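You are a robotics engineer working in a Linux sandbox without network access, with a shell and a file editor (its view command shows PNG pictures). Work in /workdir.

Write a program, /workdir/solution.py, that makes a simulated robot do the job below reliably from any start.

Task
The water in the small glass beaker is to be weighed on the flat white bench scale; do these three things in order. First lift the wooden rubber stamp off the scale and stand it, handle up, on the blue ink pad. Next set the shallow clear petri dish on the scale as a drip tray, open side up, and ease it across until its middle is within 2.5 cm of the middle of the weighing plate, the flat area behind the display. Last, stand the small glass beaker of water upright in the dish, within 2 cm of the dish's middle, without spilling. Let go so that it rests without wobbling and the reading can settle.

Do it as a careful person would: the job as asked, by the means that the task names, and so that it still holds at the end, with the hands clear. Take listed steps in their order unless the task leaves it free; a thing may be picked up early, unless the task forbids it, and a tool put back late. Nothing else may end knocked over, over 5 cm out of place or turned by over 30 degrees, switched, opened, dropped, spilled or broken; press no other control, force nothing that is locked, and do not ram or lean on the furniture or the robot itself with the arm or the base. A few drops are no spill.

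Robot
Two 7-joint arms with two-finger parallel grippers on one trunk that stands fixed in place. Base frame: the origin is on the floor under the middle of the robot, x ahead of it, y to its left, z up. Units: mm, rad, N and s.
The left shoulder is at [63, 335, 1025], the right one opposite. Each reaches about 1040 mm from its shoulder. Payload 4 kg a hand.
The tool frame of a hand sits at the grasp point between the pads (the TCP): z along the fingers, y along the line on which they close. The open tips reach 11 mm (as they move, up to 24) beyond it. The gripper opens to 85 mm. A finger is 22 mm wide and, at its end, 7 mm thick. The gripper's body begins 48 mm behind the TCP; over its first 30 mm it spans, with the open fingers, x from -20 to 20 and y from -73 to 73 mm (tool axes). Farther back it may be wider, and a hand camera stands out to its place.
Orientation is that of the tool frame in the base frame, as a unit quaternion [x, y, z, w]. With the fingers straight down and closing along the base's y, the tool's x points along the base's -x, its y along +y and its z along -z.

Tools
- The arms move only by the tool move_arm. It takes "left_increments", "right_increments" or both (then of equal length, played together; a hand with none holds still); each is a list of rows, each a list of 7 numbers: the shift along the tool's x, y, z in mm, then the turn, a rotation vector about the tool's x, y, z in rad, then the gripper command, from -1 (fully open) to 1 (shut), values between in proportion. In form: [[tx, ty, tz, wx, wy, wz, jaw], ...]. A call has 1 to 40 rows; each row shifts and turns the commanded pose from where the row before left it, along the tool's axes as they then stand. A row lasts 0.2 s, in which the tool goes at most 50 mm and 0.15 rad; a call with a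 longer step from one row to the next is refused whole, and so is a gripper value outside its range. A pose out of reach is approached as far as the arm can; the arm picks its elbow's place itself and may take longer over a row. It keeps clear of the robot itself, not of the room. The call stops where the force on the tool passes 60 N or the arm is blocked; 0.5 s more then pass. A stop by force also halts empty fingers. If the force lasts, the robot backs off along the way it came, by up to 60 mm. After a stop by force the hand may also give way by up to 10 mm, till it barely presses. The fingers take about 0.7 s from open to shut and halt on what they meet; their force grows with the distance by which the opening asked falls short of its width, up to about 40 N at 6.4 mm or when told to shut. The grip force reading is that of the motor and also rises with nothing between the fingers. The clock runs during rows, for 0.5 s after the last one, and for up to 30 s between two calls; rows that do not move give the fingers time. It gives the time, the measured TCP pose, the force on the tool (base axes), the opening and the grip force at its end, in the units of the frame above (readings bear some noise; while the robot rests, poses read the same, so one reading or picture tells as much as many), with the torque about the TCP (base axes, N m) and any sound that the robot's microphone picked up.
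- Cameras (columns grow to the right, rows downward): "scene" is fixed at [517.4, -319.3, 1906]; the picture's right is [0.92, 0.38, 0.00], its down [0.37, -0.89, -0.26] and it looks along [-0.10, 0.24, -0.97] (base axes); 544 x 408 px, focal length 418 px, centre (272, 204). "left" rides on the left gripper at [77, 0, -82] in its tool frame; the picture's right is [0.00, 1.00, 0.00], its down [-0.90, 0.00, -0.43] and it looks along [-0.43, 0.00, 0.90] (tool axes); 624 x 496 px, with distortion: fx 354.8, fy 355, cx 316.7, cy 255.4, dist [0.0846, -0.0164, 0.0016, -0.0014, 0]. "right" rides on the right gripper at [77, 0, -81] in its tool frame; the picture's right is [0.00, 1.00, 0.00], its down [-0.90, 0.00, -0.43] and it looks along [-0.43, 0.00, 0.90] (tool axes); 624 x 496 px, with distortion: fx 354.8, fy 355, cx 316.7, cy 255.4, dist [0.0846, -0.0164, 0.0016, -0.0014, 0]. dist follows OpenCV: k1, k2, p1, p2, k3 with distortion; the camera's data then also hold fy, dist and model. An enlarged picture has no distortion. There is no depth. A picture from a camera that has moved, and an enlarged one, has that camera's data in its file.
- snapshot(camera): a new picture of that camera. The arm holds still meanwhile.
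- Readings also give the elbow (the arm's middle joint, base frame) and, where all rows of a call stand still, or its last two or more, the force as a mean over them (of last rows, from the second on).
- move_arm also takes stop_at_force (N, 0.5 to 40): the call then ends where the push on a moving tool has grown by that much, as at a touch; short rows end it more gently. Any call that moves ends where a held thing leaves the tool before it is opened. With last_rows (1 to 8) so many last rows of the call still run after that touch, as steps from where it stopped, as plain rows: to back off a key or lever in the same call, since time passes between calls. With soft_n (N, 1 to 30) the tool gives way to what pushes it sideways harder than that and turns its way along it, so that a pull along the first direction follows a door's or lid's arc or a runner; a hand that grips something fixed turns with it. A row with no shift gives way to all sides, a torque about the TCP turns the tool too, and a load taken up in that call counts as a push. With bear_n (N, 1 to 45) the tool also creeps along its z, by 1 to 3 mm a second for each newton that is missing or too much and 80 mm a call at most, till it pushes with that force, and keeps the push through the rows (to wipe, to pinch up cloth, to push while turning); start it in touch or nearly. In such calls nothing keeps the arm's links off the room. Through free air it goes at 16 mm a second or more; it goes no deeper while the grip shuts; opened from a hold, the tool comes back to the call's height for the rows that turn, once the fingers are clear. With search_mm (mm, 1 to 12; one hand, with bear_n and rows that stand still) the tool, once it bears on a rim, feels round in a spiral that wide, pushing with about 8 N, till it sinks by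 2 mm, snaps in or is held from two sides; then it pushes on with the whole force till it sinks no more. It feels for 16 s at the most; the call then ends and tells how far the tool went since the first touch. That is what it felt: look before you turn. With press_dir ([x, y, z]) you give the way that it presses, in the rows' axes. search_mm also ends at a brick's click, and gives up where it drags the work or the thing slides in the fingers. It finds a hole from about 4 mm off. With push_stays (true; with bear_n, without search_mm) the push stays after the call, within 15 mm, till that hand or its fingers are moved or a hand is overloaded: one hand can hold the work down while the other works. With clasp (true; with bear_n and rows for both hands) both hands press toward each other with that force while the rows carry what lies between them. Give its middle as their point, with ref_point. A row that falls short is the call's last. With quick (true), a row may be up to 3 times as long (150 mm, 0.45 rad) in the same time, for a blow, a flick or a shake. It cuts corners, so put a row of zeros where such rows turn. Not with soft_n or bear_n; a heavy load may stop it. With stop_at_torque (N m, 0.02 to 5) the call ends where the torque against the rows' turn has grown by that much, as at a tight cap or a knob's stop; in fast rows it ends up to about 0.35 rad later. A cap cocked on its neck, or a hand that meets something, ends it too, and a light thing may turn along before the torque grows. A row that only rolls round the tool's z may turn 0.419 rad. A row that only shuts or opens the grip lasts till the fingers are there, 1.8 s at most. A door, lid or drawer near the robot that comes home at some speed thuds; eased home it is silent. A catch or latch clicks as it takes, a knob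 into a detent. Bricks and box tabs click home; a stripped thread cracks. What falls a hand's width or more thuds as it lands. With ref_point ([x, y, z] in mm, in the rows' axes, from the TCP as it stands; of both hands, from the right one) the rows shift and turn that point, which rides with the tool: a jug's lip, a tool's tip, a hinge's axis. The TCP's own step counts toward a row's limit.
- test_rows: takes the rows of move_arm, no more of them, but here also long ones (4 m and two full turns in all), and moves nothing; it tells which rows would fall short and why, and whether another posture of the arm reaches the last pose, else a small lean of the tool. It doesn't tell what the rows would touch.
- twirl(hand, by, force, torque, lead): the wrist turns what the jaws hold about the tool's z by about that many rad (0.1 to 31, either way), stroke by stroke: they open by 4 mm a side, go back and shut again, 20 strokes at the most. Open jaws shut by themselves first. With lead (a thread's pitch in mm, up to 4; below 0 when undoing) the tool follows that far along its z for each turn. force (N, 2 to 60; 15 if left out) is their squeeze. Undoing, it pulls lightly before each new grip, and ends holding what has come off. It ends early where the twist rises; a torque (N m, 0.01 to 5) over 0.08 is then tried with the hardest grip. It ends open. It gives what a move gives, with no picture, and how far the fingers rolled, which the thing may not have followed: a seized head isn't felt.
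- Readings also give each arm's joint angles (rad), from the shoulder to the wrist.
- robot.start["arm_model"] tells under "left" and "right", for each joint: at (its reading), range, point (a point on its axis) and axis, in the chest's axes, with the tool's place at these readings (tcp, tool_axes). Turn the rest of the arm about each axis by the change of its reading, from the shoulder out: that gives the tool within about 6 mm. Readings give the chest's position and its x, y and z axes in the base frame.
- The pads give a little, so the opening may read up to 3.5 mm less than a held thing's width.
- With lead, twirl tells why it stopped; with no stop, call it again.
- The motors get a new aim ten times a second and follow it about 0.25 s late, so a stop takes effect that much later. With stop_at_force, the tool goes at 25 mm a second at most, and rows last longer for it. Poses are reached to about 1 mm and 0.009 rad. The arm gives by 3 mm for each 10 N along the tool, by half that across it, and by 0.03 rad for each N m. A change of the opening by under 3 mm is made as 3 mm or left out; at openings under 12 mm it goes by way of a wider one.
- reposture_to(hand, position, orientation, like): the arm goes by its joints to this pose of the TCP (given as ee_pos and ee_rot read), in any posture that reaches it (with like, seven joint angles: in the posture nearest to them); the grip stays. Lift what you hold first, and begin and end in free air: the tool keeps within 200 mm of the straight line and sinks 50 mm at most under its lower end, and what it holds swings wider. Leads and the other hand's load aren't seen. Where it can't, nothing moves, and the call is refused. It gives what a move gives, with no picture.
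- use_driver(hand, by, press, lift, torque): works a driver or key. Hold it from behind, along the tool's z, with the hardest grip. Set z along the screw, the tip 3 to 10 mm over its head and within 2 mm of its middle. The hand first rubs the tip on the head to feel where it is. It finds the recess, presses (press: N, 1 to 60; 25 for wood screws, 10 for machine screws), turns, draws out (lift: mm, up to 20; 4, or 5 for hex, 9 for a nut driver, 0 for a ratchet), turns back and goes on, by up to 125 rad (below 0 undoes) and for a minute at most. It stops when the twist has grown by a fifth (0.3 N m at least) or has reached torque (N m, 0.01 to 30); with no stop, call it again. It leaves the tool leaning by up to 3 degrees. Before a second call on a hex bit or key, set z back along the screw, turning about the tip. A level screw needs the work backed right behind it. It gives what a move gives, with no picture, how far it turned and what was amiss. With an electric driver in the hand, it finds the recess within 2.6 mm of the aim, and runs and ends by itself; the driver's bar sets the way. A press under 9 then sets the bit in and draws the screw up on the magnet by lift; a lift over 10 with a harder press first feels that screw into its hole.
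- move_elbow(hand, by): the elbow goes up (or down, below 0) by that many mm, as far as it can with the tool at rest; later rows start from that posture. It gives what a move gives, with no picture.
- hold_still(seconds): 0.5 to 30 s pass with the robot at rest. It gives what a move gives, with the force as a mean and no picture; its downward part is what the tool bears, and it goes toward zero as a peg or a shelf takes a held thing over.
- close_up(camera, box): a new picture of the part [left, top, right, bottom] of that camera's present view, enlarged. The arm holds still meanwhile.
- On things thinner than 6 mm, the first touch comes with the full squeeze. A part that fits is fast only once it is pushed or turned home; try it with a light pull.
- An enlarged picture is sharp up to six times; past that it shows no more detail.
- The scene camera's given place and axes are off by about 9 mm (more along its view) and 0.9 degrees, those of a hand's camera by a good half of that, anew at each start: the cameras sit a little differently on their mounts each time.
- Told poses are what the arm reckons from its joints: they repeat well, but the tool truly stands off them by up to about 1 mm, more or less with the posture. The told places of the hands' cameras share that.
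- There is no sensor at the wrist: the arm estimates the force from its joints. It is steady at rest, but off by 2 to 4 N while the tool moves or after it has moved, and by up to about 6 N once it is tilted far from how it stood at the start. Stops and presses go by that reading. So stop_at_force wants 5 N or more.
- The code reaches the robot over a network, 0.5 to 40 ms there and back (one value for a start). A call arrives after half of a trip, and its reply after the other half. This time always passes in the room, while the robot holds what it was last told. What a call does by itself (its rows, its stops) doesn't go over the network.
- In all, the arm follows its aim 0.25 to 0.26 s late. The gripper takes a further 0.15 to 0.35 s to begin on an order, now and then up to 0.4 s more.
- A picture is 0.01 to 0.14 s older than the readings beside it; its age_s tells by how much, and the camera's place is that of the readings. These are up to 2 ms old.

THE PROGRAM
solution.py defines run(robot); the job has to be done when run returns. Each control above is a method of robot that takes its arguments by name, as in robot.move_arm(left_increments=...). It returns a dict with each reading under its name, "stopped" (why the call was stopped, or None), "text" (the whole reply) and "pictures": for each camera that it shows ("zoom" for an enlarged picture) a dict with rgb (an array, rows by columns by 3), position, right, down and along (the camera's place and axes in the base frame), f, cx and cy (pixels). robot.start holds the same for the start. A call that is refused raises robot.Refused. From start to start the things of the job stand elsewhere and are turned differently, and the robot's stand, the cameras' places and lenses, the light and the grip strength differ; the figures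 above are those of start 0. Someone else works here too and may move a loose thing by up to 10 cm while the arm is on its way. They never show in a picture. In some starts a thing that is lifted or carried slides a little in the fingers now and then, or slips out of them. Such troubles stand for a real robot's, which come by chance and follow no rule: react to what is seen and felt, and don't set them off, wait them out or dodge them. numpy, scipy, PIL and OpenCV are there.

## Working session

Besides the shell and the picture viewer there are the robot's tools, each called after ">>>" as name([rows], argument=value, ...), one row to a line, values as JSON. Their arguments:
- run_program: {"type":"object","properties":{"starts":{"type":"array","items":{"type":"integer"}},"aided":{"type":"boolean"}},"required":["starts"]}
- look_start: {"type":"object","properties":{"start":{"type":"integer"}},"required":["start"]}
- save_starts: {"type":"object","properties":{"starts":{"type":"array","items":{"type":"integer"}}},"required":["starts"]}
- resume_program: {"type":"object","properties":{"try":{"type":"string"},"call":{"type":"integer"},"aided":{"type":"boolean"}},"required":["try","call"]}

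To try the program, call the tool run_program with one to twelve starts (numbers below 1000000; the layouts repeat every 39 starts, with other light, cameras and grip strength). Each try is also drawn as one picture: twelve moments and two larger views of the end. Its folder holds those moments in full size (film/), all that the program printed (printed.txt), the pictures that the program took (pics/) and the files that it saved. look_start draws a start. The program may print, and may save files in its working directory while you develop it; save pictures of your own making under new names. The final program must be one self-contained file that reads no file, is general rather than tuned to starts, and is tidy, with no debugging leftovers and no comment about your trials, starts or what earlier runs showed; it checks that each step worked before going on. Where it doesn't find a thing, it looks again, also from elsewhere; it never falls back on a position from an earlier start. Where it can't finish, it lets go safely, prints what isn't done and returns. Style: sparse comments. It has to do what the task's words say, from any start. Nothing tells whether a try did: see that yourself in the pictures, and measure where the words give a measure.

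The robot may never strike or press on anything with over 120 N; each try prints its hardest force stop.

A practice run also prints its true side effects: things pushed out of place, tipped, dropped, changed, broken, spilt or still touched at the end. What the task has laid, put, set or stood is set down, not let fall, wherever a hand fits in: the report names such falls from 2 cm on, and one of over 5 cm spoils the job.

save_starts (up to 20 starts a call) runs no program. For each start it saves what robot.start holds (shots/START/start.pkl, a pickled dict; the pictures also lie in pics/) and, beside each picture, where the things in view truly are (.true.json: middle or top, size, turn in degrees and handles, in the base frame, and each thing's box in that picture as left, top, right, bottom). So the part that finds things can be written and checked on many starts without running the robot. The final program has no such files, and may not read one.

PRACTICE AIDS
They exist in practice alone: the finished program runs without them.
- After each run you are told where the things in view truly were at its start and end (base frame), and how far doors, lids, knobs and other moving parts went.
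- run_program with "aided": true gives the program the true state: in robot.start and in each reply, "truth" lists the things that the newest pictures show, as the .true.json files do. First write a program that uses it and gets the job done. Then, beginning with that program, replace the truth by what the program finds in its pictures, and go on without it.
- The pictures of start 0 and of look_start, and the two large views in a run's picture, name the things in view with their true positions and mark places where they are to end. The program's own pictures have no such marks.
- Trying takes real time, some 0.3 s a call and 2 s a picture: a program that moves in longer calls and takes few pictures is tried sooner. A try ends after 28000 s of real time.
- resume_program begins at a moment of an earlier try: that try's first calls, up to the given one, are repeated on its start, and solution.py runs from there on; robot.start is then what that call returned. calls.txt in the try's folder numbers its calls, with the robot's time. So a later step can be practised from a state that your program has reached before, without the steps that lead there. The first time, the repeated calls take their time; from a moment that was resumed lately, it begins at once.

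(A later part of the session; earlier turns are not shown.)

>>> run_program(starts=[109,110,111,112,113,114,115,116], aided=true)

```text
start 109: the program ran to its end; ended at 167 s after 88 calls; force stops 0; side effects: stamp tipped; picture: runs/018_start109/film.png
truly, at the start (base frame, mm): rubber stamp middle [645.0, -24.0, 966.0], turned 66.0 degrees; ink pad middle [596.0, -389.0, 916.0], turned -116.0 degrees; petri dish middle [554.0, 177.0, 917.0], turned -57.0 degrees; bench scale pan top [638.0, -50.0, 928.0], turned -90.0 degrees; small beaker middle [692.0, 119.0, 947.0], turned 129.0 degrees; bench scale tare button middle [534.0, -105.0, 929.0], slid to -0.0 (shut 0.0, open 2.0); sieve lid middle [680.0, 394.0, 972.0], turned -90.0 degrees; test sieve middle [680.0, 394.0, 944.0], turned -122.0 degrees; sieve pan middle [680.0, 394.0, 920.0], turned -90.0 degrees; bench scale middle [620.0, -50.0, 919.0], turned -90.0 degrees
truly, at the end (base frame, mm): rubber stamp middle [718.0, -411.0, 933.0], turned 172.0 degrees; ink pad middle [595.0, -389.0, 916.0], turned -116.0 degrees; petri dish middle [554.0, 177.0, 917.0], turned -57.0 degrees; bench scale pan top [638.0, -50.0, 928.0], turned -90.0 degrees; small beaker middle [692.0, 119.0, 947.0], turned 129.0 degrees; sieve lid middle [680.0, 394.0, 972.0], turned -90.0 degrees; bench scale tare button middle [534.0, -105.0, 929.0], slid to -0.0 (shut 0.0, open 2.0); test sieve middle [680.0, 394.0, 944.0], turned -122.0 degrees; sieve pan middle [680.0, 394.0, 920.0], turned -90.0 degrees; bench scale middle [620.0, -50.0, 919.0], turned -90.0 degrees
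truly, parts that move: bench scale tare button slides from 0 (shut) to 2 (open) mm: -0 at the start, -0 to -0 on the way, -0 at the end
74s let fall at scale [ 630.  -140.4]
74s trouble: practice slip @ move_stamp/_carry
161s trouble: the stamp was not found @ stamp_is_set/locate
Not done (the stamp was not found): the stamp is not stood on the ink pad; the dish is not set in the middle of the scale; the beaker is not stood in the dish.

start 110: the program ran to its end; ended at 163 s after 74 calls; force stops 0; side effects: none; picture: runs/018_start110/film.png
truly, at the start (base frame, mm): rubber stamp middle [691.0, 68.0, 966.0], turned 157.0 degrees; ink pad middle [588.0, -310.0, 916.0], turned 129.0 degrees; petri dish middle [554.0, 223.0, 917.0], turned 114.0 degrees; bench scale pan top [638.0, 50.0, 928.0], turned -90.0 degrees; small beaker middle [676.0, 183.0, 947.0], turned -169.0 degrees; bench scale tare button middle [534.0, -5.0, 929.0], slid to -0.0 (shut 0.0, open 2.0); bench scale middle [620.0, 50.0, 919.0], turned -90.0 degrees; sieve lid middle [680.0, 494.0, 972.0], turned -90.0 degrees
truly, at the end (base frame, mm): rubber stamp middle [588.0, -308.0, 960.0], turned 128.0 degrees; ink pad middle [588.0, -310.0, 916.0], turned 129.0 degrees; petri dish middle [554.0, 223.0, 917.0], turned 114.0 degrees; bench scale pan top [638.0, 50.0, 928.0], turned -90.0 degrees; small beaker middle [676.0, 183.0, 947.0], turned -169.0 degrees; sieve lid middle [680.0, 494.0, 972.0], turned -90.0 degrees; test sieve middle [680.0, 494.0, 944.0], turned -122.0 degrees; sieve pan middle [680.0, 494.0, 920.0], turned -90.0 degrees; bench scale tare button middle [534.0, -5.0, 929.0], slid to -0.0 (shut 0.0, open 2.0); bench scale middle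 [620.0, 50.0, 919.0], turned -90.0 degrees; long wing bolt middle [806.0, -270.0, 965.0], turned 152.0 degrees
truly, parts that move: bench scale tare button slides from 0 (shut) to 2 (open) mm: -0 at the start, -0 to -0 on the way, -0 at the end
79s let fall at ink pad [ 606.3 -245. ]
79s trouble: practice slip @ move_stamp/_carry
157s trouble: practice ends here @ _done
Not done (practice ends here): the dish is not set in the middle of the scale; the beaker is not stood in the dish.

start 111: the program ran to its end; ended at 128 s after 65 calls; force stops 0; side effects: none; picture: runs/018_start111/film.png
truly, at the start (base frame, mm): rubber stamp middle [575.0, 45.0, 966.0], turned 132.0 degrees; ink pad middle [633.0, -213.0, 916.0], turned 85.0 degrees; petri dish middle [577.0, 223.0, 917.0], turned 79.0 degrees; bench scale pan top [638.0, 0.0, 928.0], turned -90.0 degrees; small beaker middle [705.0, 148.0, 947.0], turned -104.0 degrees; bench scale tare button middle [534.0, -55.0, 929.0], slid to -0.0 (shut 0.0, open 2.0); bench scale middle [620.0, 0.0, 919.0], turned -90.0 degrees; sieve lid middle [680.0, 444.0, 972.0], turned -90.0 degrees; test sieve middle [680.0, 444.0, 944.0], turned -122.0 degrees; sieve pan middle [680.0, 444.0, 920.0], turned -90.0 degrees
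truly, at the end (base frame, mm): rubber stamp middle [637.0, -228.0, 960.0], turned 70.0 degrees; ink pad middle [635.0, -219.0, 916.0], turned 83.0 degrees; petri dish middle [577.0, 223.0, 917.0], turned 79.0 degrees; bench scale pan top [638.0, 0.0, 928.0], turned -90.0 degrees; small beaker middle [705.0, 148.0, 947.0], turned -104.0 degrees; sieve lid middle [680.0, 444.0, 972.0], turned -90.0 degrees; test sieve middle [680.0, 444.0, 944.0], turned -122.0 degrees; sieve pan middle [680.0, 444.0, 920.0], turned -90.0 degrees; bench scale tare button middle [534.0, -55.0, 929.0], slid to -0.0 (shut 0.0, open 2.0)
truly, parts that move: bench scale tare button slides from 0 (shut) to 2 (open) mm: -0 at the start, -0 to -0 on the way, -0 at the end
78s let fall at ink pad [ 618.1 -153.3]
78s trouble: practice slip @ move_stamp/_carry
120s trouble: practice ends here @ _done
Not done (practice ends here): the dish is not set in the middle of the scale; the beaker is not stood in the dish.

start 112: the program ran to its end; ended at 284 s after 139 calls; force stops 0; side effects: none; picture: runs/018_start112/film.png
truly, at the start (base frame, mm): rubber stamp middle [576.0, -29.0, 966.0], turned -25.0 degrees; ink pad middle [607.0, -272.0, 916.0], turned -46.0 degrees; petri dish middle [588.0, 205.0, 917.0], turned -21.0 degrees; bench scale pan top [638.0, 0.0, 928.0], turned -90.0 degrees; small beaker middle [712.0, 148.0, 947.0], turned -127.0 degrees; bench scale tare button middle [534.0, -55.0, 929.0], slid to -0.0 (shut 0.0, open 2.0); bench scale middle [620.0, 0.0, 919.0], turned -90.0 degrees; sieve lid middle [680.0, 444.0, 972.0], turned -90.0 degrees; test sieve middle [680.0, 444.0, 944.0], turned -122.0 degrees; sieve pan middle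 [680.0, 444.0, 920.0], turned -90.0 degrees
truly, at the end (base frame, mm): rubber stamp middle [609.0, -270.0, 960.0], turned 131.0 degrees; ink pad middle [607.0, -272.0, 916.0], turned -46.0 degrees; petri dish middle [588.0, 205.0, 917.0], turned -21.0 degrees; bench scale pan top [638.0, 0.0, 928.0], turned -90.0 degrees; small beaker middle [712.0, 148.0, 947.0], turned -127.0 degrees; sieve lid middle [680.0, 444.0, 972.0], turned -90.0 degrees; test sieve middle [680.0, 444.0, 944.0], turned -122.0 degrees; sieve pan middle [680.0, 444.0, 920.0], turned -90.0 degrees; bench scale tare button middle [534.0, -55.0, 929.0], slid to -0.0 (shut 0.0, open 2.0); long wing bolt middle [806.0, -320.0, 965.0], turned 152.0 degrees; long wing bolt middle [806.0, -264.0, 965.0], turned 78.0 degrees
truly, parts that move: bench scale tare button slides from 0 (shut) to 2 (open) mm: -0 at the start, -0 to -0 on the way, -0 at the end
72s let fall at scale [583.4 -93.5]
72s trouble: practice slip @ move_stamp/_carry
100s trouble: the thing slipped out of the fingers @ move_stamp/_carry/carry/follow
160s trouble: the thing slipped out of the fingers @ move_stamp/_carry/carry/follow
190s trouble: the thing slipped out of the fingers @ move_stamp/_carry/carry/follow
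226s trouble: the thing slipped out of the fingers @ move_stamp/_carry/carry/follow
226s trouble: the right hand did not get there: stopped in row 2 (right hand): the held thing left the tool; the commanded pose is now the measured one @ let_go/back_out/follow
277s trouble: practice ends here @ _done
Not done (practice ends here): the dish is not set in the middle of the scale; the beaker is not stood in the dish.

start 113: the program ran to its end; ended at 128 s after 66 calls; force stops 0; side effects: none; picture: runs/018_start113/film.png
truly, at the start (base frame, mm): rubber stamp middle [640.0, 19.0, 966.0], turned -171.0 degrees; ink pad middle [548.0, -415.0, 916.0], turned -101.0 degrees; petri dish middle [505.0, 222.0, 917.0], turned 18.0 degrees; bench scale pan top [588.0, 0.0, 928.0], turned -90.0 degrees; small beaker middle [627.0, 238.0, 947.0], turned -58.0 degrees; bench scale tare button middle [484.0, -55.0, 929.0], slid to -0.0 (shut 0.0, open 2.0); bench scale middle [570.0, 0.0, 919.0], turned -90.0 degrees; sieve lid middle [630.0, 444.0, 972.0], turned -90.0 degrees; test sieve middle [630.0, 444.0, 944.0], turned -122.0 degrees; sieve pan middle [630.0, 444.0, 920.0], turned -90.0 degrees; long wing bolt middle [755.0, -137.0, 965.0], turned -70.0 degrees; long wing bolt middle [755.0, -198.0, 965.0], turned 4.0 degrees
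truly, at the end (base frame, mm): rubber stamp middle [547.0, -423.0, 960.0], turned 75.0 degrees; ink pad middle [548.0, -419.0, 916.0], turned -102.0 degrees; petri dish middle [505.0, 222.0, 917.0], turned 18.0 degrees; bench scale pan top [588.0, 0.0, 928.0], turned -90.0 degrees; small beaker middle [627.0, 238.0, 947.0], turned -58.0 degrees; sieve lid middle [630.0, 444.0, 972.0], turned -90.0 degrees; test sieve middle [630.0, 444.0, 944.0], turned -122.0 degrees; sieve pan middle [630.0, 444.0, 920.0], turned -90.0 degrees; bench scale tare button middle [484.0, -55.0, 929.0], slid to -0.0 (shut 0.0, open 2.0); long wing bolt middle [756.0, -320.0, 965.0], turned 152.0 degrees; long wing bolt middle [756.0, -264.0, 965.0], turned 78.0 degrees; long wing bolt middle [755.0, -198.0, 965.0], turned 4.0 degrees; soil core middle [762.0, -452.0, 939.0], turned -105.0 degrees; bench scale middle [570.0, 0.0, 919.0], turned -90.0 degrees; long wing bolt middle [755.0, -137.0, 965.0], turned -70.0 degrees; long wing bolt middle [814.0, -322.0, 965.0], turned -171.0 degrees
truly, parts that move: bench scale tare button slides from 0 (shut) to 2 (open) mm: -0 at the start, -0 to -0 on the way, -0 at the end
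81s let fall at ink pad [ 560.7 -344.2]
81s trouble: practice slip @ move_stamp/_carry
122s trouble: practice ends here @ _done
Not done (practice ends here): the dish is not set in the middle of the scale; the beaker is not stood in the dish.

start 114: the program ran to its end; ended at 166 s after 75 calls; force stops 0; side effects: none; picture: runs/018_start114/film.png
truly, at the start (base frame, mm): rubber stamp middle [607.0, 35.0, 966.0], turned -147.0 degrees; ink pad middle [647.0, -191.0, 916.0], turned 115.0 degrees; petri dish middle [581.0, 162.0, 917.0], turned 115.0 degrees; bench scale pan top [638.0, 0.0, 928.0], turned -90.0 degrees; small beaker middle [685.0, 248.0, 947.0], turned -101.0 degrees; bench scale tare button middle [534.0, -55.0, 929.0], slid to -0.0 (shut 0.0, open 2.0); bench scale middle [620.0, 0.0, 919.0], turned -90.0 degrees; long wing bolt middle [805.0, -137.0, 965.0], turned -70.0 degrees; long wing bolt middle [805.0, -198.0, 965.0], turned 4.0 degrees; sieve lid middle [680.0, 444.0, 972.0], turned -90.0 degrees; long wing bolt middle [806.0, -264.0, 965.0], turned 78.0 degrees; test sieve middle [680.0, 444.0, 944.0], turned -122.0 degrees; sieve pan middle [680.0, 444.0, 920.0], turned -90.0 degrees; long wing bolt middle [806.0, -320.0, 965.0], turned 152.0 degrees
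truly, at the end (base frame, mm): rubber stamp middle [647.0, -189.0, 960.0], turned -76.0 degrees; ink pad middle [647.0, -191.0, 916.0], turned 115.0 degrees; petri dish middle [581.0, 162.0, 917.0], turned 115.0 degrees; bench scale pan top [638.0, 0.0, 928.0], turned -90.0 degrees; small beaker middle [685.0, 248.0, 947.0], turned -101.0 degrees; sieve lid middle [680.0, 444.0, 972.0], turned -90.0 degrees; test sieve middle [680.0, 444.0, 944.0], turned -122.0 degrees; sieve pan middle [680.0, 444.0, 920.0], turned -90.0 degrees; bench scale tare button middle [534.0, -55.0, 929.0], slid to -0.0 (shut 0.0, open 2.0); long wing bolt middle [806.0, -320.0, 965.0], turned 152.0 degrees; long wing bolt middle [806.0, -264.0, 965.0], turned 78.0 degrees
truly, parts that move: bench scale tare button slides from 0 (shut) to 2 (open) mm: -0 at the start, -0 to -0 on the way, -0 at the end
76s let fall at scale [630.1 -92.5]
76s trouble: practice slip @ move_stamp/_carry
158s trouble: practice ends here @ _done
Not done (practice ends here): the dish is not set in the middle of the scale; the beaker is not stood in the dish.

start 115: the program ran to its end; ended at 131 s after 64 calls; force stops 0; side effects: none; picture: runs/018_start115/film.png
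truly, at the start (base frame, mm): rubber stamp middle [568.0, 8.0, 966.0], turned -51.0 degrees; ink pad middle [511.0, -368.0, 916.0], turned -101.0 degrees; petri dish middle [520.0, 190.0, 917.0], turned -90.0 degrees; bench scale pan top [588.0, 0.0, 928.0], turned -90.0 degrees; small beaker middle [638.0, 236.0, 947.0], turned -55.0 degrees; bench scale tare button middle [484.0, -55.0, 929.0], slid to -0.0 (shut 0.0, open 2.0); bench scale middle [570.0, 0.0, 919.0], turned -90.0 degrees; long wing bolt middle [755.0, -137.0, 965.0], turned -70.0 degrees; long wing bolt middle [755.0, -198.0, 965.0], turned 4.0 degrees
truly, at the end (base frame, mm): rubber stamp middle [512.0, -362.0, 960.0], turned -97.0 degrees; ink pad middle [511.0, -368.0, 916.0], turned -101.0 degrees; petri dish middle [520.0, 190.0, 917.0], turned -90.0 degrees; bench scale pan top [588.0, 0.0, 928.0], turned -90.0 degrees; small beaker middle [638.0, 236.0, 947.0], turned -55.0 degrees; sieve lid middle [630.0, 444.0, 972.0], turned -90.0 degrees; test sieve middle [630.0, 444.0, 944.0], turned -122.0 degrees; sieve pan middle [630.0, 444.0, 920.0], turned -90.0 degrees; bench scale tare button middle [484.0, -55.0, 929.0], slid to -0.0 (shut 0.0, open 2.0); long wing bolt middle [756.0, -320.0, 965.0], turned 152.0 degrees; long wing bolt middle [756.0, -264.0, 965.0], turned 78.0 degrees; long wing bolt middle [755.0, -198.0, 965.0], turned 4.0 degrees; soil core middle [762.0, -452.0, 939.0], turned -105.0 degrees; bench scale middle [570.0, 0.0, 919.0], turned -90.0 degrees; long wing bolt middle [755.0, -137.0, 965.0], turned -70.0 degrees; long wing bolt middle [814.0, -322.0, 965.0], turned -171.0 degrees
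truly, parts that move: bench scale tare button slides from 0 (shut) to 2 (open) mm: -0 at the start, -0 to -0 on the way, -0 at the end
77s let fall at scale [553.9 -95.9]
77s trouble: practice slip @ move_stamp/_carry
125s trouble: practice ends here @ _done
Not done (practice ends here): the dish is not set in the middle of the scale; the beaker is not stood in the dish.

start 116: the program ran to its end; ended at 162 s after 73 calls; force stops 0; side effects: none; picture: runs/018_start116/film.png
truly, at the start (base frame, mm): rubber stamp middle [601.0, -27.0, 966.0], turned 138.0 degrees; ink pad middle [641.0, -374.0, 916.0], turned 42.0 degrees; petri dish middle [559.0, 97.0, 917.0], turned 173.0 degrees; bench scale pan top [638.0, -50.0, 928.0], turned -90.0 degrees; small beaker middle [602.0, 199.0, 947.0], turned -105.0 degrees; bench scale tare button middle [534.0, -105.0, 929.0], slid to -0.0 (shut 0.0, open 2.0); sieve lid middle [680.0, 394.0, 972.0], turned -90.0 degrees; bench scale middle [620.0, -50.0, 919.0], turned -90.0 degrees; test sieve middle [680.0, 394.0, 944.0], turned -122.0 degrees; sieve pan middle [680.0, 394.0, 920.0], turned -90.0 degrees
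truly, at the end (base frame, mm): rubber stamp middle [640.0, -373.0, 960.0], turned -128.0 degrees; ink pad middle [641.0, -374.0, 916.0], turned 42.0 degrees; petri dish middle [559.0, 97.0, 917.0], turned 173.0 degrees; bench scale pan top [638.0, -50.0, 928.0], turned -90.0 degrees; small beaker middle [602.0, 199.0, 947.0], turned -105.0 degrees; sieve lid middle [680.0, 394.0, 972.0], turned -90.0 degrees; bench scale tare button middle [534.0, -105.0, 929.0], slid to -0.0 (shut 0.0, open 2.0); test sieve middle [680.0, 394.0, 944.0], turned -122.0 degrees; sieve pan middle [680.0, 394.0, 920.0], turned -90.0 degrees; bench scale middle [620.0, -50.0, 919.0], turned -90.0 degrees; long wing bolt middle [806.0, -314.0, 965.0], turned 78.0 degrees; long wing bolt middle [806.0, -370.0, 965.0], turned 152.0 degrees
truly, parts that move: bench scale tare button slides from 0 (shut) to 2 (open) mm: -0 at the start, -0 to -0 on the way, -0 at the end
80s let fall at ink pad [ 633.7 -320.7]
80s trouble: practice slip @ move_stamp/_carry
156s trouble: practice ends here @ _done
Not done (practice ends here): the dish is not set in the middle of the scale; the beaker is not stood in the dish.
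```

```bash
cd /workdir && ls && cat job.py
```

```text
aided2.py
arm.py
build.py
cal0.py
clean.py
clut.py
data.py
dev.py
inj_beaker.py
inj_drop.py
inj_edge.py
inj_pics.py
inj_tip.py
job.py
kin.py
lib.py
marg.py
mont.py
mounts.pkl
o1.txt
pics
res.py
runs
shots
show.py
slides.py
solution.py
start0
summ.py
t_cal.py
t_col.py
t_det.py
t_f.py
t_h.py
t_o.py
t_p.py
t_r.py
t_w.pkl
t_w.py
v
vis_cam.py
vis_find.py
# How a thing is handled: its width in the grip, the opening on the way in, how far short of it
# the last look is taken, and the carry's clearance and pace (mm a row).
Handling = namedtuple("Handling", "width opening short clearance pace")
HANDLING = {STAMP: Handling(29, OPEN, 45, 15, 22), FALLEN: Handling(62, 78, 45, 15, 18),
            DISH: Handling(5, 28, 21, 15, 20), BEAKER: Handling(54, OPEN, 60, 22, 15)}
# The heights at which flat things bear each thing.
BEARERS = {STAMP: {SCALE: 18, PAD: 12}, FALLEN: {SCALE: 18, PAD: 12},
           DISH: {SCALE: 18}, BEAKER: {SCALE: 18, DISH: 4}}
# A grasp pose and a carry to `goal` with a turn (rotation vector) and a sideways bend.
Move = namedtuple("Move", "cost pos rot goal turn bend", defaults=[0])


def spin(angle):
    return np.array([0, 0, angle])


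class Job:
    def __init__(self, robot):
        self.arms = {1: Arm(robot, "left"), -1: Arm(robot, "right")}
        self.arm = self.arms[1]
        self.things = {}
        self.clutter = self.front = self.beaker_home = self.hang = None
        self.turned_back = False

    # Looking

    def use_arm_for(self, xy):
        """Take the arm on that side of the scale, with the other one out of its way."""
        aside = xy[1] - (self.things[SCALE].xy[1] if SCALE in self.things else 0)
        if abs(aside) > 90 and self.arm.sign * aside < 0:
            self.arm.park()
            self.arm = self.arms[-self.arm.sign]
        return self.arm

    def look_down(self, xy, height=LOOKOUT):
        arm = self.use_arm_for(xy)
        arm.back_out()
        if arm.gap < OPEN - 3:
            arm.grip(OPEN)
        farthest = self.things[SCALE].xy[0] - 20 if SCALE in self.things else np.inf
        with suppress(Trouble):
            arm.go((min(xy[0] - 60, farthest), xy[1], height), lean(arm.heading(xy) / 3, 28))
        return arm.look()

    def support(self, kind, xy):
        """The height of what bears a thing whose middle is there."""
        return max([BENCH] + [self.things[flat].foot + height for flat, height in BEARERS.get(kind, {}).items()
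                              if flat in self.things and self.things[flat].distance(xy) < 0])

    def match(self, view, kind, centre, within):
        """The best match for a thing near `centre`, standing on whatever is there."""
        spots = [centre] + [thing.xy for thing in self.things.values() if thing.distance(centre) < within]
        feet = {BENCH} | {self.support(kind, xy) for xy in spots}
        shapes = (STAMP, FALLEN) if kind is STAMP else (kind,)
        find = max((detect(view, shape, feet, centre, within) for shape in shapes), key=Find.certainty)
        foot = self.support(kind, find.xy)
        if foot != find.foot:
            mark = find.foot + find.shape.parts[0][2]
            find = detect(view, find.shape, [foot], view.onto(at(find.xy, mark), mark + foot - find.foot), 10)
        return find

    def spot(self, view, kind, centre, within=120):
        """Note and return the thing if this view shows it near `centre`."""
        find = self.match(view, kind, centre, within)
        if find.certainty() > 0:
            self.things[kind] = find
            return find
        return None

    def locate(self, kind):
        """Look for a thing from above its last place, then from elsewhere along the bench."""
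        middle = self.things[SCALE].xy if SCALE in self.things else np.array([REACH, 0])
        last = self.things[kind].xy if kind in self.things else middle
        elsewhere = [middle + (x, y) for x in (-60, 50) for y in (-400, -220, 0, 220, 380)]
        lookouts = [(last, LOOKOUT - 45)] if kind in self.things else []
        lookouts += [(xy, LOOKOUT) for xy in [last] + sorted(elsewhere, key=lambda xy: norm(xy - last))]
        for xy, height in lookouts:
            view = self.look_down(xy, height)
            if self.spot(view, kind, xy, 170):
                return view
        raise Trouble(f"the {kind.name} was not found")

    def survey(self):
        self.arms[-1].prepare()
        self.arms[1].prepare()
        views = [self.locate(SCALE)]
        scale = self.things[SCALE]
        views += [self.look_down(scale.xy + (0, y)) for y in (240, -280)]
        for kind in PAD, STAMP, DISH, BEAKER:
            best = max((self.match(view, kind, view.pos[:2] + (40, 0), 190) for view in views), key=Find.certainty)
            if best.certainty() > 0:
                self.things[kind] = best
            else:
                self.locate(kind)
        self.front = scale.border()[:, 0].min() + 35
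        points = np.vstack([clutter_in(view, self.things.values()) for view in views])
        self.clutter = KDTree(np.vstack([(0, 0), points[points[:, 0] > self.front]]))

    # Planning

    def others(self, thing):
        return [other for other in self.things.values() if other.shape.name != thing.shape.name]

    def room(self, points, thing, above):
        """The least distance from these points to the clutter and to other things that rise over `above`."""
        xy, z = points[..., :2], points[..., 2]
        gaps = [np.hypot(self.clutter.query(xy)[0], np.maximum(z - CLUTTER_TOP, 0))]
        gaps += [np.hypot(np.maximum(other.distance(xy), 0), np.maximum(z - other.top, 0))
                 for other in self.others(thing) if other.top > above]
        return np.min(gaps)

    def route(self, thing, move):
        """The TCP's way for a carry just clear of the flat things, and the room that it leaves."""
        shares = np.linspace(0, 1, 16)
        line = move.goal - thing.xy
        across = unit(np.arctan2(line[1], line[0]) + np.pi / 2)
        xy = thing.xy + np.outer(shares, line) + np.outer(np.sin(np.pi * shares), across) * move.bend
        floor = np.full(len(xy), BENCH)
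        for flat in self.others(thing):
            if flat.shape.size[2] < 20:
                beyond = np.maximum(flat.distance(xy) - thing.shape.size[0] / 2 - 6, 0)
                floor = np.maximum(floor, flat.top - 0.6 * beyond)
        hand = move.pos + move.rot.apply(hand_outline(HANDLING[thing.shape].width))
        body = np.vstack([move.pos, hand, thing.hull()]) - at(thing.xy, (thing.foot + thing.top) / 2)
        swept = np.einsum("nij,mj->nmi", turning(move.turn, shares).as_matrix(), body)
        swept += at(xy, floor + HANDLING[thing.shape].clearance - swept[..., 2].min(1))[:, None]
        overhang = max(min(self.front, thing.xy[0], move.goal[0]) - xy[:, 0].min(), 0)
        return swept[:, 0], self.room(swept, thing, BENCH + 20) - overhang / 2

    def choose(self, thing, moves):
        """Of these moves, the roomiest and least costly one that the arm can reach."""
        rated = []
        for move in moves:
            hand = move.pos + move.rot.apply(hand_outline(HANDLING[thing.shape].opening))
            room = self.room(np.vstack([hand, hand + move.rot.apply([0, 0, -30])]), thing, thing.foot + 1)
            for bend in (0, 25, -25, 50, -50):
                path, free = self.route(thing, move._replace(bend=bend))
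                merit = min(room, 18) + min(free, 13) + 3 * min(room, free, 6) - move.cost - abs(bend) / 25
                rated.append((merit, move._replace(bend=bend), path))
                if free > 13:
                    break
        for _, move, path in sorted(rated, key=lambda entry: -entry[0])[:60]:
            frames = turning(move.turn, [0, 0, *np.linspace(0, 1, 6)]) * move.rot
            if self.arm.reaches(np.vstack([self.hover(move), move.pos, path[::3]]), frames):
                return move
        raise Trouble(f"the {thing.shape.name} is out of reach")

    @staticmethod
    def hover(move):
        axis = move.rot.apply([0, 0, 1])
        return move.pos + axis * (TRAVEL + 10 - move.pos[2]) / axis[2]

    # Handling

    def close_in(self, kind, plan):
        """Near a thing in stages with a look at each; where they disagree, a look from above decides."""
        confirmed = False
        for _ in range(ATTEMPTS):
            thing = first = self.things[kind]
            handling, move, arm = HANDLING[thing.shape], plan(thing), self.arm
            short = move.rot.apply([0, 0, -handling.short])
            if abs(arm.gap - handling.opening) > 3:
                arm.grip(handling.opening)
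            for near in False, True, True:
                arm.go(move.pos + short if near else self.hover(move), move.rot, 20 if near else 40)
                seen = self.spot(arm.look(), kind, thing.xy)
                if seen and seen.shape is thing.shape and norm(seen.xy - thing.xy) < 7:
                    move = move._replace(pos=move.pos + at(seen.xy - thing.xy, seen.foot - thing.foot))
                    thing = seen
                elif not confirmed:
                    break
            else:
                self.things[kind] = thing
                return thing, move
            self.locate(kind)
            confirmed = norm(self.things[kind].xy - first.xy) < 5
        raise Trouble(f"the {kind.name} does not stay in its place")

    def grasp(self, thing, move):
        arm = self.arm
        if arm.go(move.pos, pace=5, feel=True):
            if norm(arm.pos - move.pos) > 20:
                raise Trouble(f"the fingers met something above the {thing.shape.name}")
            arm.go(arm.aim + (0, 0, 7))
        arm.take(HANDLING[thing.shape].width)

    def carry(self, thing, move):
        arm = self.arm
        path, _ = self.route(thing, move._replace(pos=arm.aim, rot=arm.facing))
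        self.hang = -Rot.from_rotvec(move.turn).apply(thing.hull() - arm.aim)[:, 2].min()
        try:
            arm.go(path[0], pace=6)
            arm.follow(path[1:], move.turn, HANDLING[thing.shape].pace)
        finally:
            thing.xy = move.goal + (arm.pos - path[-1])[:2]
            thing.foot, thing.yaw = arm.aim[2] - self.hang, thing.yaw + move.turn[2]

    def set_down(self, foot):
        self.arm.lower(foot + self.hang, BENCH + self.hang - 30)
        self.arm.held = 0.0

    def let_go(self):
        """Set down whatever is held, loosen the fingers and draw them back."""
        arm = self.arm
        if arm.held:
            with suppress(Trouble):
                self.set_down(BENCH)
        if arm.jaw == 1 and arm.gap > 1.5:
            arm.grip(arm.gap + 30)
        arm.back_out()

    def put_down(self, thing):
        thing.foot = self.support(thing.shape, thing.xy)
        self.set_down(thing.foot)
        self.let_go()

    def repeat(self, step, check):
        """Try a step till a fresh look shows that it has worked."""
        trouble = "it did not end in its place"
        for _ in range(ATTEMPTS):
            try:
                step()
            except Trouble as why:
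                trouble = why
                self.let_go()
            if check():
                return
        raise Trouble(trouble)

    # The stamp

    def plan_stamp(self, stamp):
        arm = self.use_arm_for(self.things[PAD].xy)
        if stamp.shape is STAMP:
            return self.choose(stamp, self.ways_to_lift(stamp))
        if abs(wrap(stamp.yaw - arm.heading(stamp.xy))) < 0.6 and self.room(at(stamp.border(), BENCH), stamp, BENCH) > 12:
            with suppress(Trouble):
                return self.choose(stamp, self.ways_to_raise(stamp))
        return self.choose(stamp, self.ways_to_lay(stamp))

    def ways_to_lift(self, stamp):
        """By the knob, turned to lie square on the pad as far as that is easy."""
        pad = self.things[PAD]
        for aside, tilt, share in product((0, -0.4, 0.4, -0.8), (28, 40), (1, 0.6, 0.3, 0)):
            heading = self.arm.heading(stamp.xy) + aside
            ahead = self.arm.heading(pad.xy) - heading
            square = wrap(pad.yaw - stamp.yaw - ahead, np.pi)
            cost = 4 * abs(aside) + (tilt - 28) / 3 + (9 - 5 * share) * abs(square)
            if abs(share * square) < 1:
                yield Move(cost, at(stamp.xy, stamp.foot + 63), lean(heading, tilt), pad.xy, spin(ahead + share * square))

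    def ways_to_lay(self, stamp):
        """A fallen stamp by the ends of its block, to a free spot with the handle toward the arm."""
        arm, scale, block = self.arm, self.things[SCALE], stamp.point(29)
        beside = max(self.support(STAMP, xy) for xy in stamp.point(np.add.outer((18, 40), (-47j, 47j)).ravel()))
        tips = at(block, max(self.support(STAMP, block) + 20, beside + 9))
        spots = [np.array([self.front + x, scale.xy[1] + arm.sign * y]) for x in range(45, 150, 20) for y in range(150, 460, 20)]
        goal = max(spots, key=lambda xy: 20 * min(self.room(at(xy, BENCH), stamp, BENCH), 68)
                   - norm(xy - stamp.xy) - norm(arm.from_shoulder(xy)))
        for back, tilt, aside in product((0, np.pi), (0, 12, -12, 25, -25), (0, 0.4, -0.4)):
            rot = lean(stamp.yaw + back, tilt)
            pos = tips - rot.apply([0, 0, 11])
            for turn in both_ways(spin(wrap(arm.heading(goal) + aside - stamp.yaw) or 1e-3)):
                if norm(turn) < 4:
                    yield Move(abs(tilt) / 6 + 4 * abs(aside) + norm(turn), pos, rot, goal, turn)

    def ways_to_raise(self, stamp):
        """A fallen stamp slantwise by the ends of its block; half a roll of the hand stands it up."""
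        pad = self.things[PAD]
        rot, pos = lean(stamp.yaw, 48), at(stamp.point(13.5), stamp.foot + 23)
        for aside in (0, 0.3, -0.3, 0.6, -0.6):
            heading = self.arm.heading(pad.xy) + aside
            askew = abs(wrap(heading + np.pi / 2 - pad.yaw, np.pi))
            for turn in both_ways((lean(heading + np.pi, -42) * rot.inv()).as_rotvec()):
                yield Move(4 * abs(aside) + 6 * askew + norm(turn), pos, rot, pad.xy, turn)

    def move_stamp(self):
        stamp, move = self.close_in(STAMP, self.plan_stamp)
        self.grasp(stamp, move)
        self.carry(stamp, move)
        for _ in range(3 if stamp.shape is STAMP else 0):
            pad = self.spot(self.arm.look(), PAD, stamp.xy)
            if pad is None or norm(pad.xy - stamp.xy) < 6:
                break
            self.carry(stamp, move._replace(goal=pad.xy, turn=spin(0), bend=0))
        self.put_down(stamp)

    def stamp_is_set(self):
        view = self.locate(STAMP)
        stamp = self.things[STAMP]
        if stamp.shape is STAMP and not self.spot(view, PAD, self.things[PAD].xy):
            self.locate(PAD)
        return stamp.shape is STAMP and self.things[PAD].distance(stamp.border()).max() < -1

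    # The dish

    def pan(self):
        return self.things[SCALE].point(PAN_OFFSET)

    def plan_dish(self, dish):
        """One finger inside the wall and one outside; it is set down beside the middle of the plate."""
        arm = self.use_arm_for(dish.xy)
        final = arm.heading(self.pan())
        goal = self.pan() + EASE * arm.sign * unit(final + np.pi / 2)
        moves = []
        for aside, side, tilt in product(np.linspace(-1.2, 1.2, 9), (1, -1), (11, 18)):
            heading = arm.heading(dish.xy) + aside
            wall = dish.xy + side * 42 * unit(heading + np.pi / 2) - 18 * np.sin(np.radians(tilt)) * unit(heading)
            cost = 4 * abs(aside) + (side != arm.sign) + tilt - 11
            moves.append(Move(cost, at(wall, dish.foot + 29.3), lean(heading, tilt), goal, spin(final - heading)))
        return self.choose(dish, moves)

    def move_dish(self):
        dish, move = self.close_in(DISH, self.plan_dish)
        arm = self.arm
        arm.go(at(move.pos, arm.aim[2] - 3))
        arm.lower(move.pos[2], BENCH + 20)
        arm.go(arm.aim + (0, 0, 1.2))
        arm.take(HANDLING[DISH].width)
        self.carry(dish, move)
        self.set_down(self.things[SCALE].top)
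        arm.go(arm.aim + (0, 0, 1))
        arm.grip(14)
        across = at(self.pan() - move.goal, 0) / EASE
        arm.go(arm.aim + (EASE + 4.5) * across, pace=4)
        arm.go(arm.aim - 4.5 * across)
        arm.back_out()

    def look_at_scale(self, *kinds):
        view = self.locate(SCALE)
        for kind in kinds:
            if not self.spot(view, kind, self.pan()):
                view = self.locate(kind)
        return view

    def dish_offset(self):
        return norm(self.things[DISH].xy - self.pan())

    def dish_is_set(self):
        self.look_at_scale(DISH)
        return self.dish_offset() < 14

    # The beaker

    def plan_beaker(self, beaker, goal):
        arm = self.use_arm_for(beaker.xy)
        moves = []
        for aside, tilt in product((0, -0.4, 0.4, -0.8, 0.8), (36, 46)):
            heading = arm.heading(beaker.xy) + aside
            moves.append(Move(4 * abs(aside) + (tilt - 36) / 3, at(beaker.xy, beaker.foot + 45),
                              lean(heading, tilt), goal, spin(arm.heading(goal) - heading)))
        return self.choose(beaker, moves)

    def bring_beaker(self, goal):
        beaker, move = self.close_in(BEAKER, lambda thing: self.plan_beaker(thing, goal))
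        if beaker.foot == BENCH:
            self.beaker_home = beaker.xy
        self.grasp(beaker, move)
        self.carry(beaker, move)
        return beaker, move

    def move_beaker(self):
        """The beaker hides what is under it, so it halts short of the dish for a last look."""
        if self.dish_offset() > 19:
            if self.things[BEAKER].foot > BENCH:
                self.put_down(self.bring_beaker(self.beaker_home)[0])
            self.repeat(self.move_dish, self.dish_is_set)
        arm, middle = self.use_arm_for(self.things[BEAKER].xy), self.things[DISH].xy
        beaker, move = self.bring_beaker(middle - 60 * unit(arm.heading(middle) - 0.7 * arm.sign))
        view = self.arm.look()
        view.hide(beaker.hull(3))
        if (self.spot(view, DISH, middle) or self.turned_back) and self.dish_offset() <= 19:
            self.carry(beaker, move._replace(goal=self.things[DISH].xy, turn=spin(0), bend=0))
        else:
            self.turned_back = True
            self.carry(beaker, move._replace(goal=self.beaker_home, turn=-move.turn, bend=-move.bend))
        self.put_down(beaker)

    def beaker_is_set(self):
        view = self.look_at_scale(DISH, BEAKER)
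        beaker = self.things[BEAKER]
        mouth = detect(view, MOUTH, [beaker.foot], beaker.xy, 25)
        leans = beaker.score < 0.78 and norm(mouth.xy - beaker.xy) > 9
        return self.dish_offset() <= 19 and norm(beaker.xy - self.things[DISH].xy) < 13 and not leans


def run(robot):
    job = Job(robot)
    todo = [("the stamp is not stood on the ink pad", job.move_stamp, job.stamp_is_set),
            ("the dish is not set in the middle of the scale", job.move_dish, job.dish_is_set),
            ("the beaker is not stood in the dish", job.move_beaker, job.beaker_is_set)]
    try:
        job.survey()
        while todo:
            job.repeat(*todo[0][1:])
            todo.pop(0)
        print("Done: the stamp stands on the ink pad, and the beaker in the dish on the scale.")
    except (Trouble, robot.Refused) as why:
        print(f"Not done ({why}): " + "; ".join(text for text, _, _ in todo) + ".")
    with suppress(Trouble, robot.Refused):
        job.let_go()
        job.arm.park()
    robot.hold_still(seconds=2)
```

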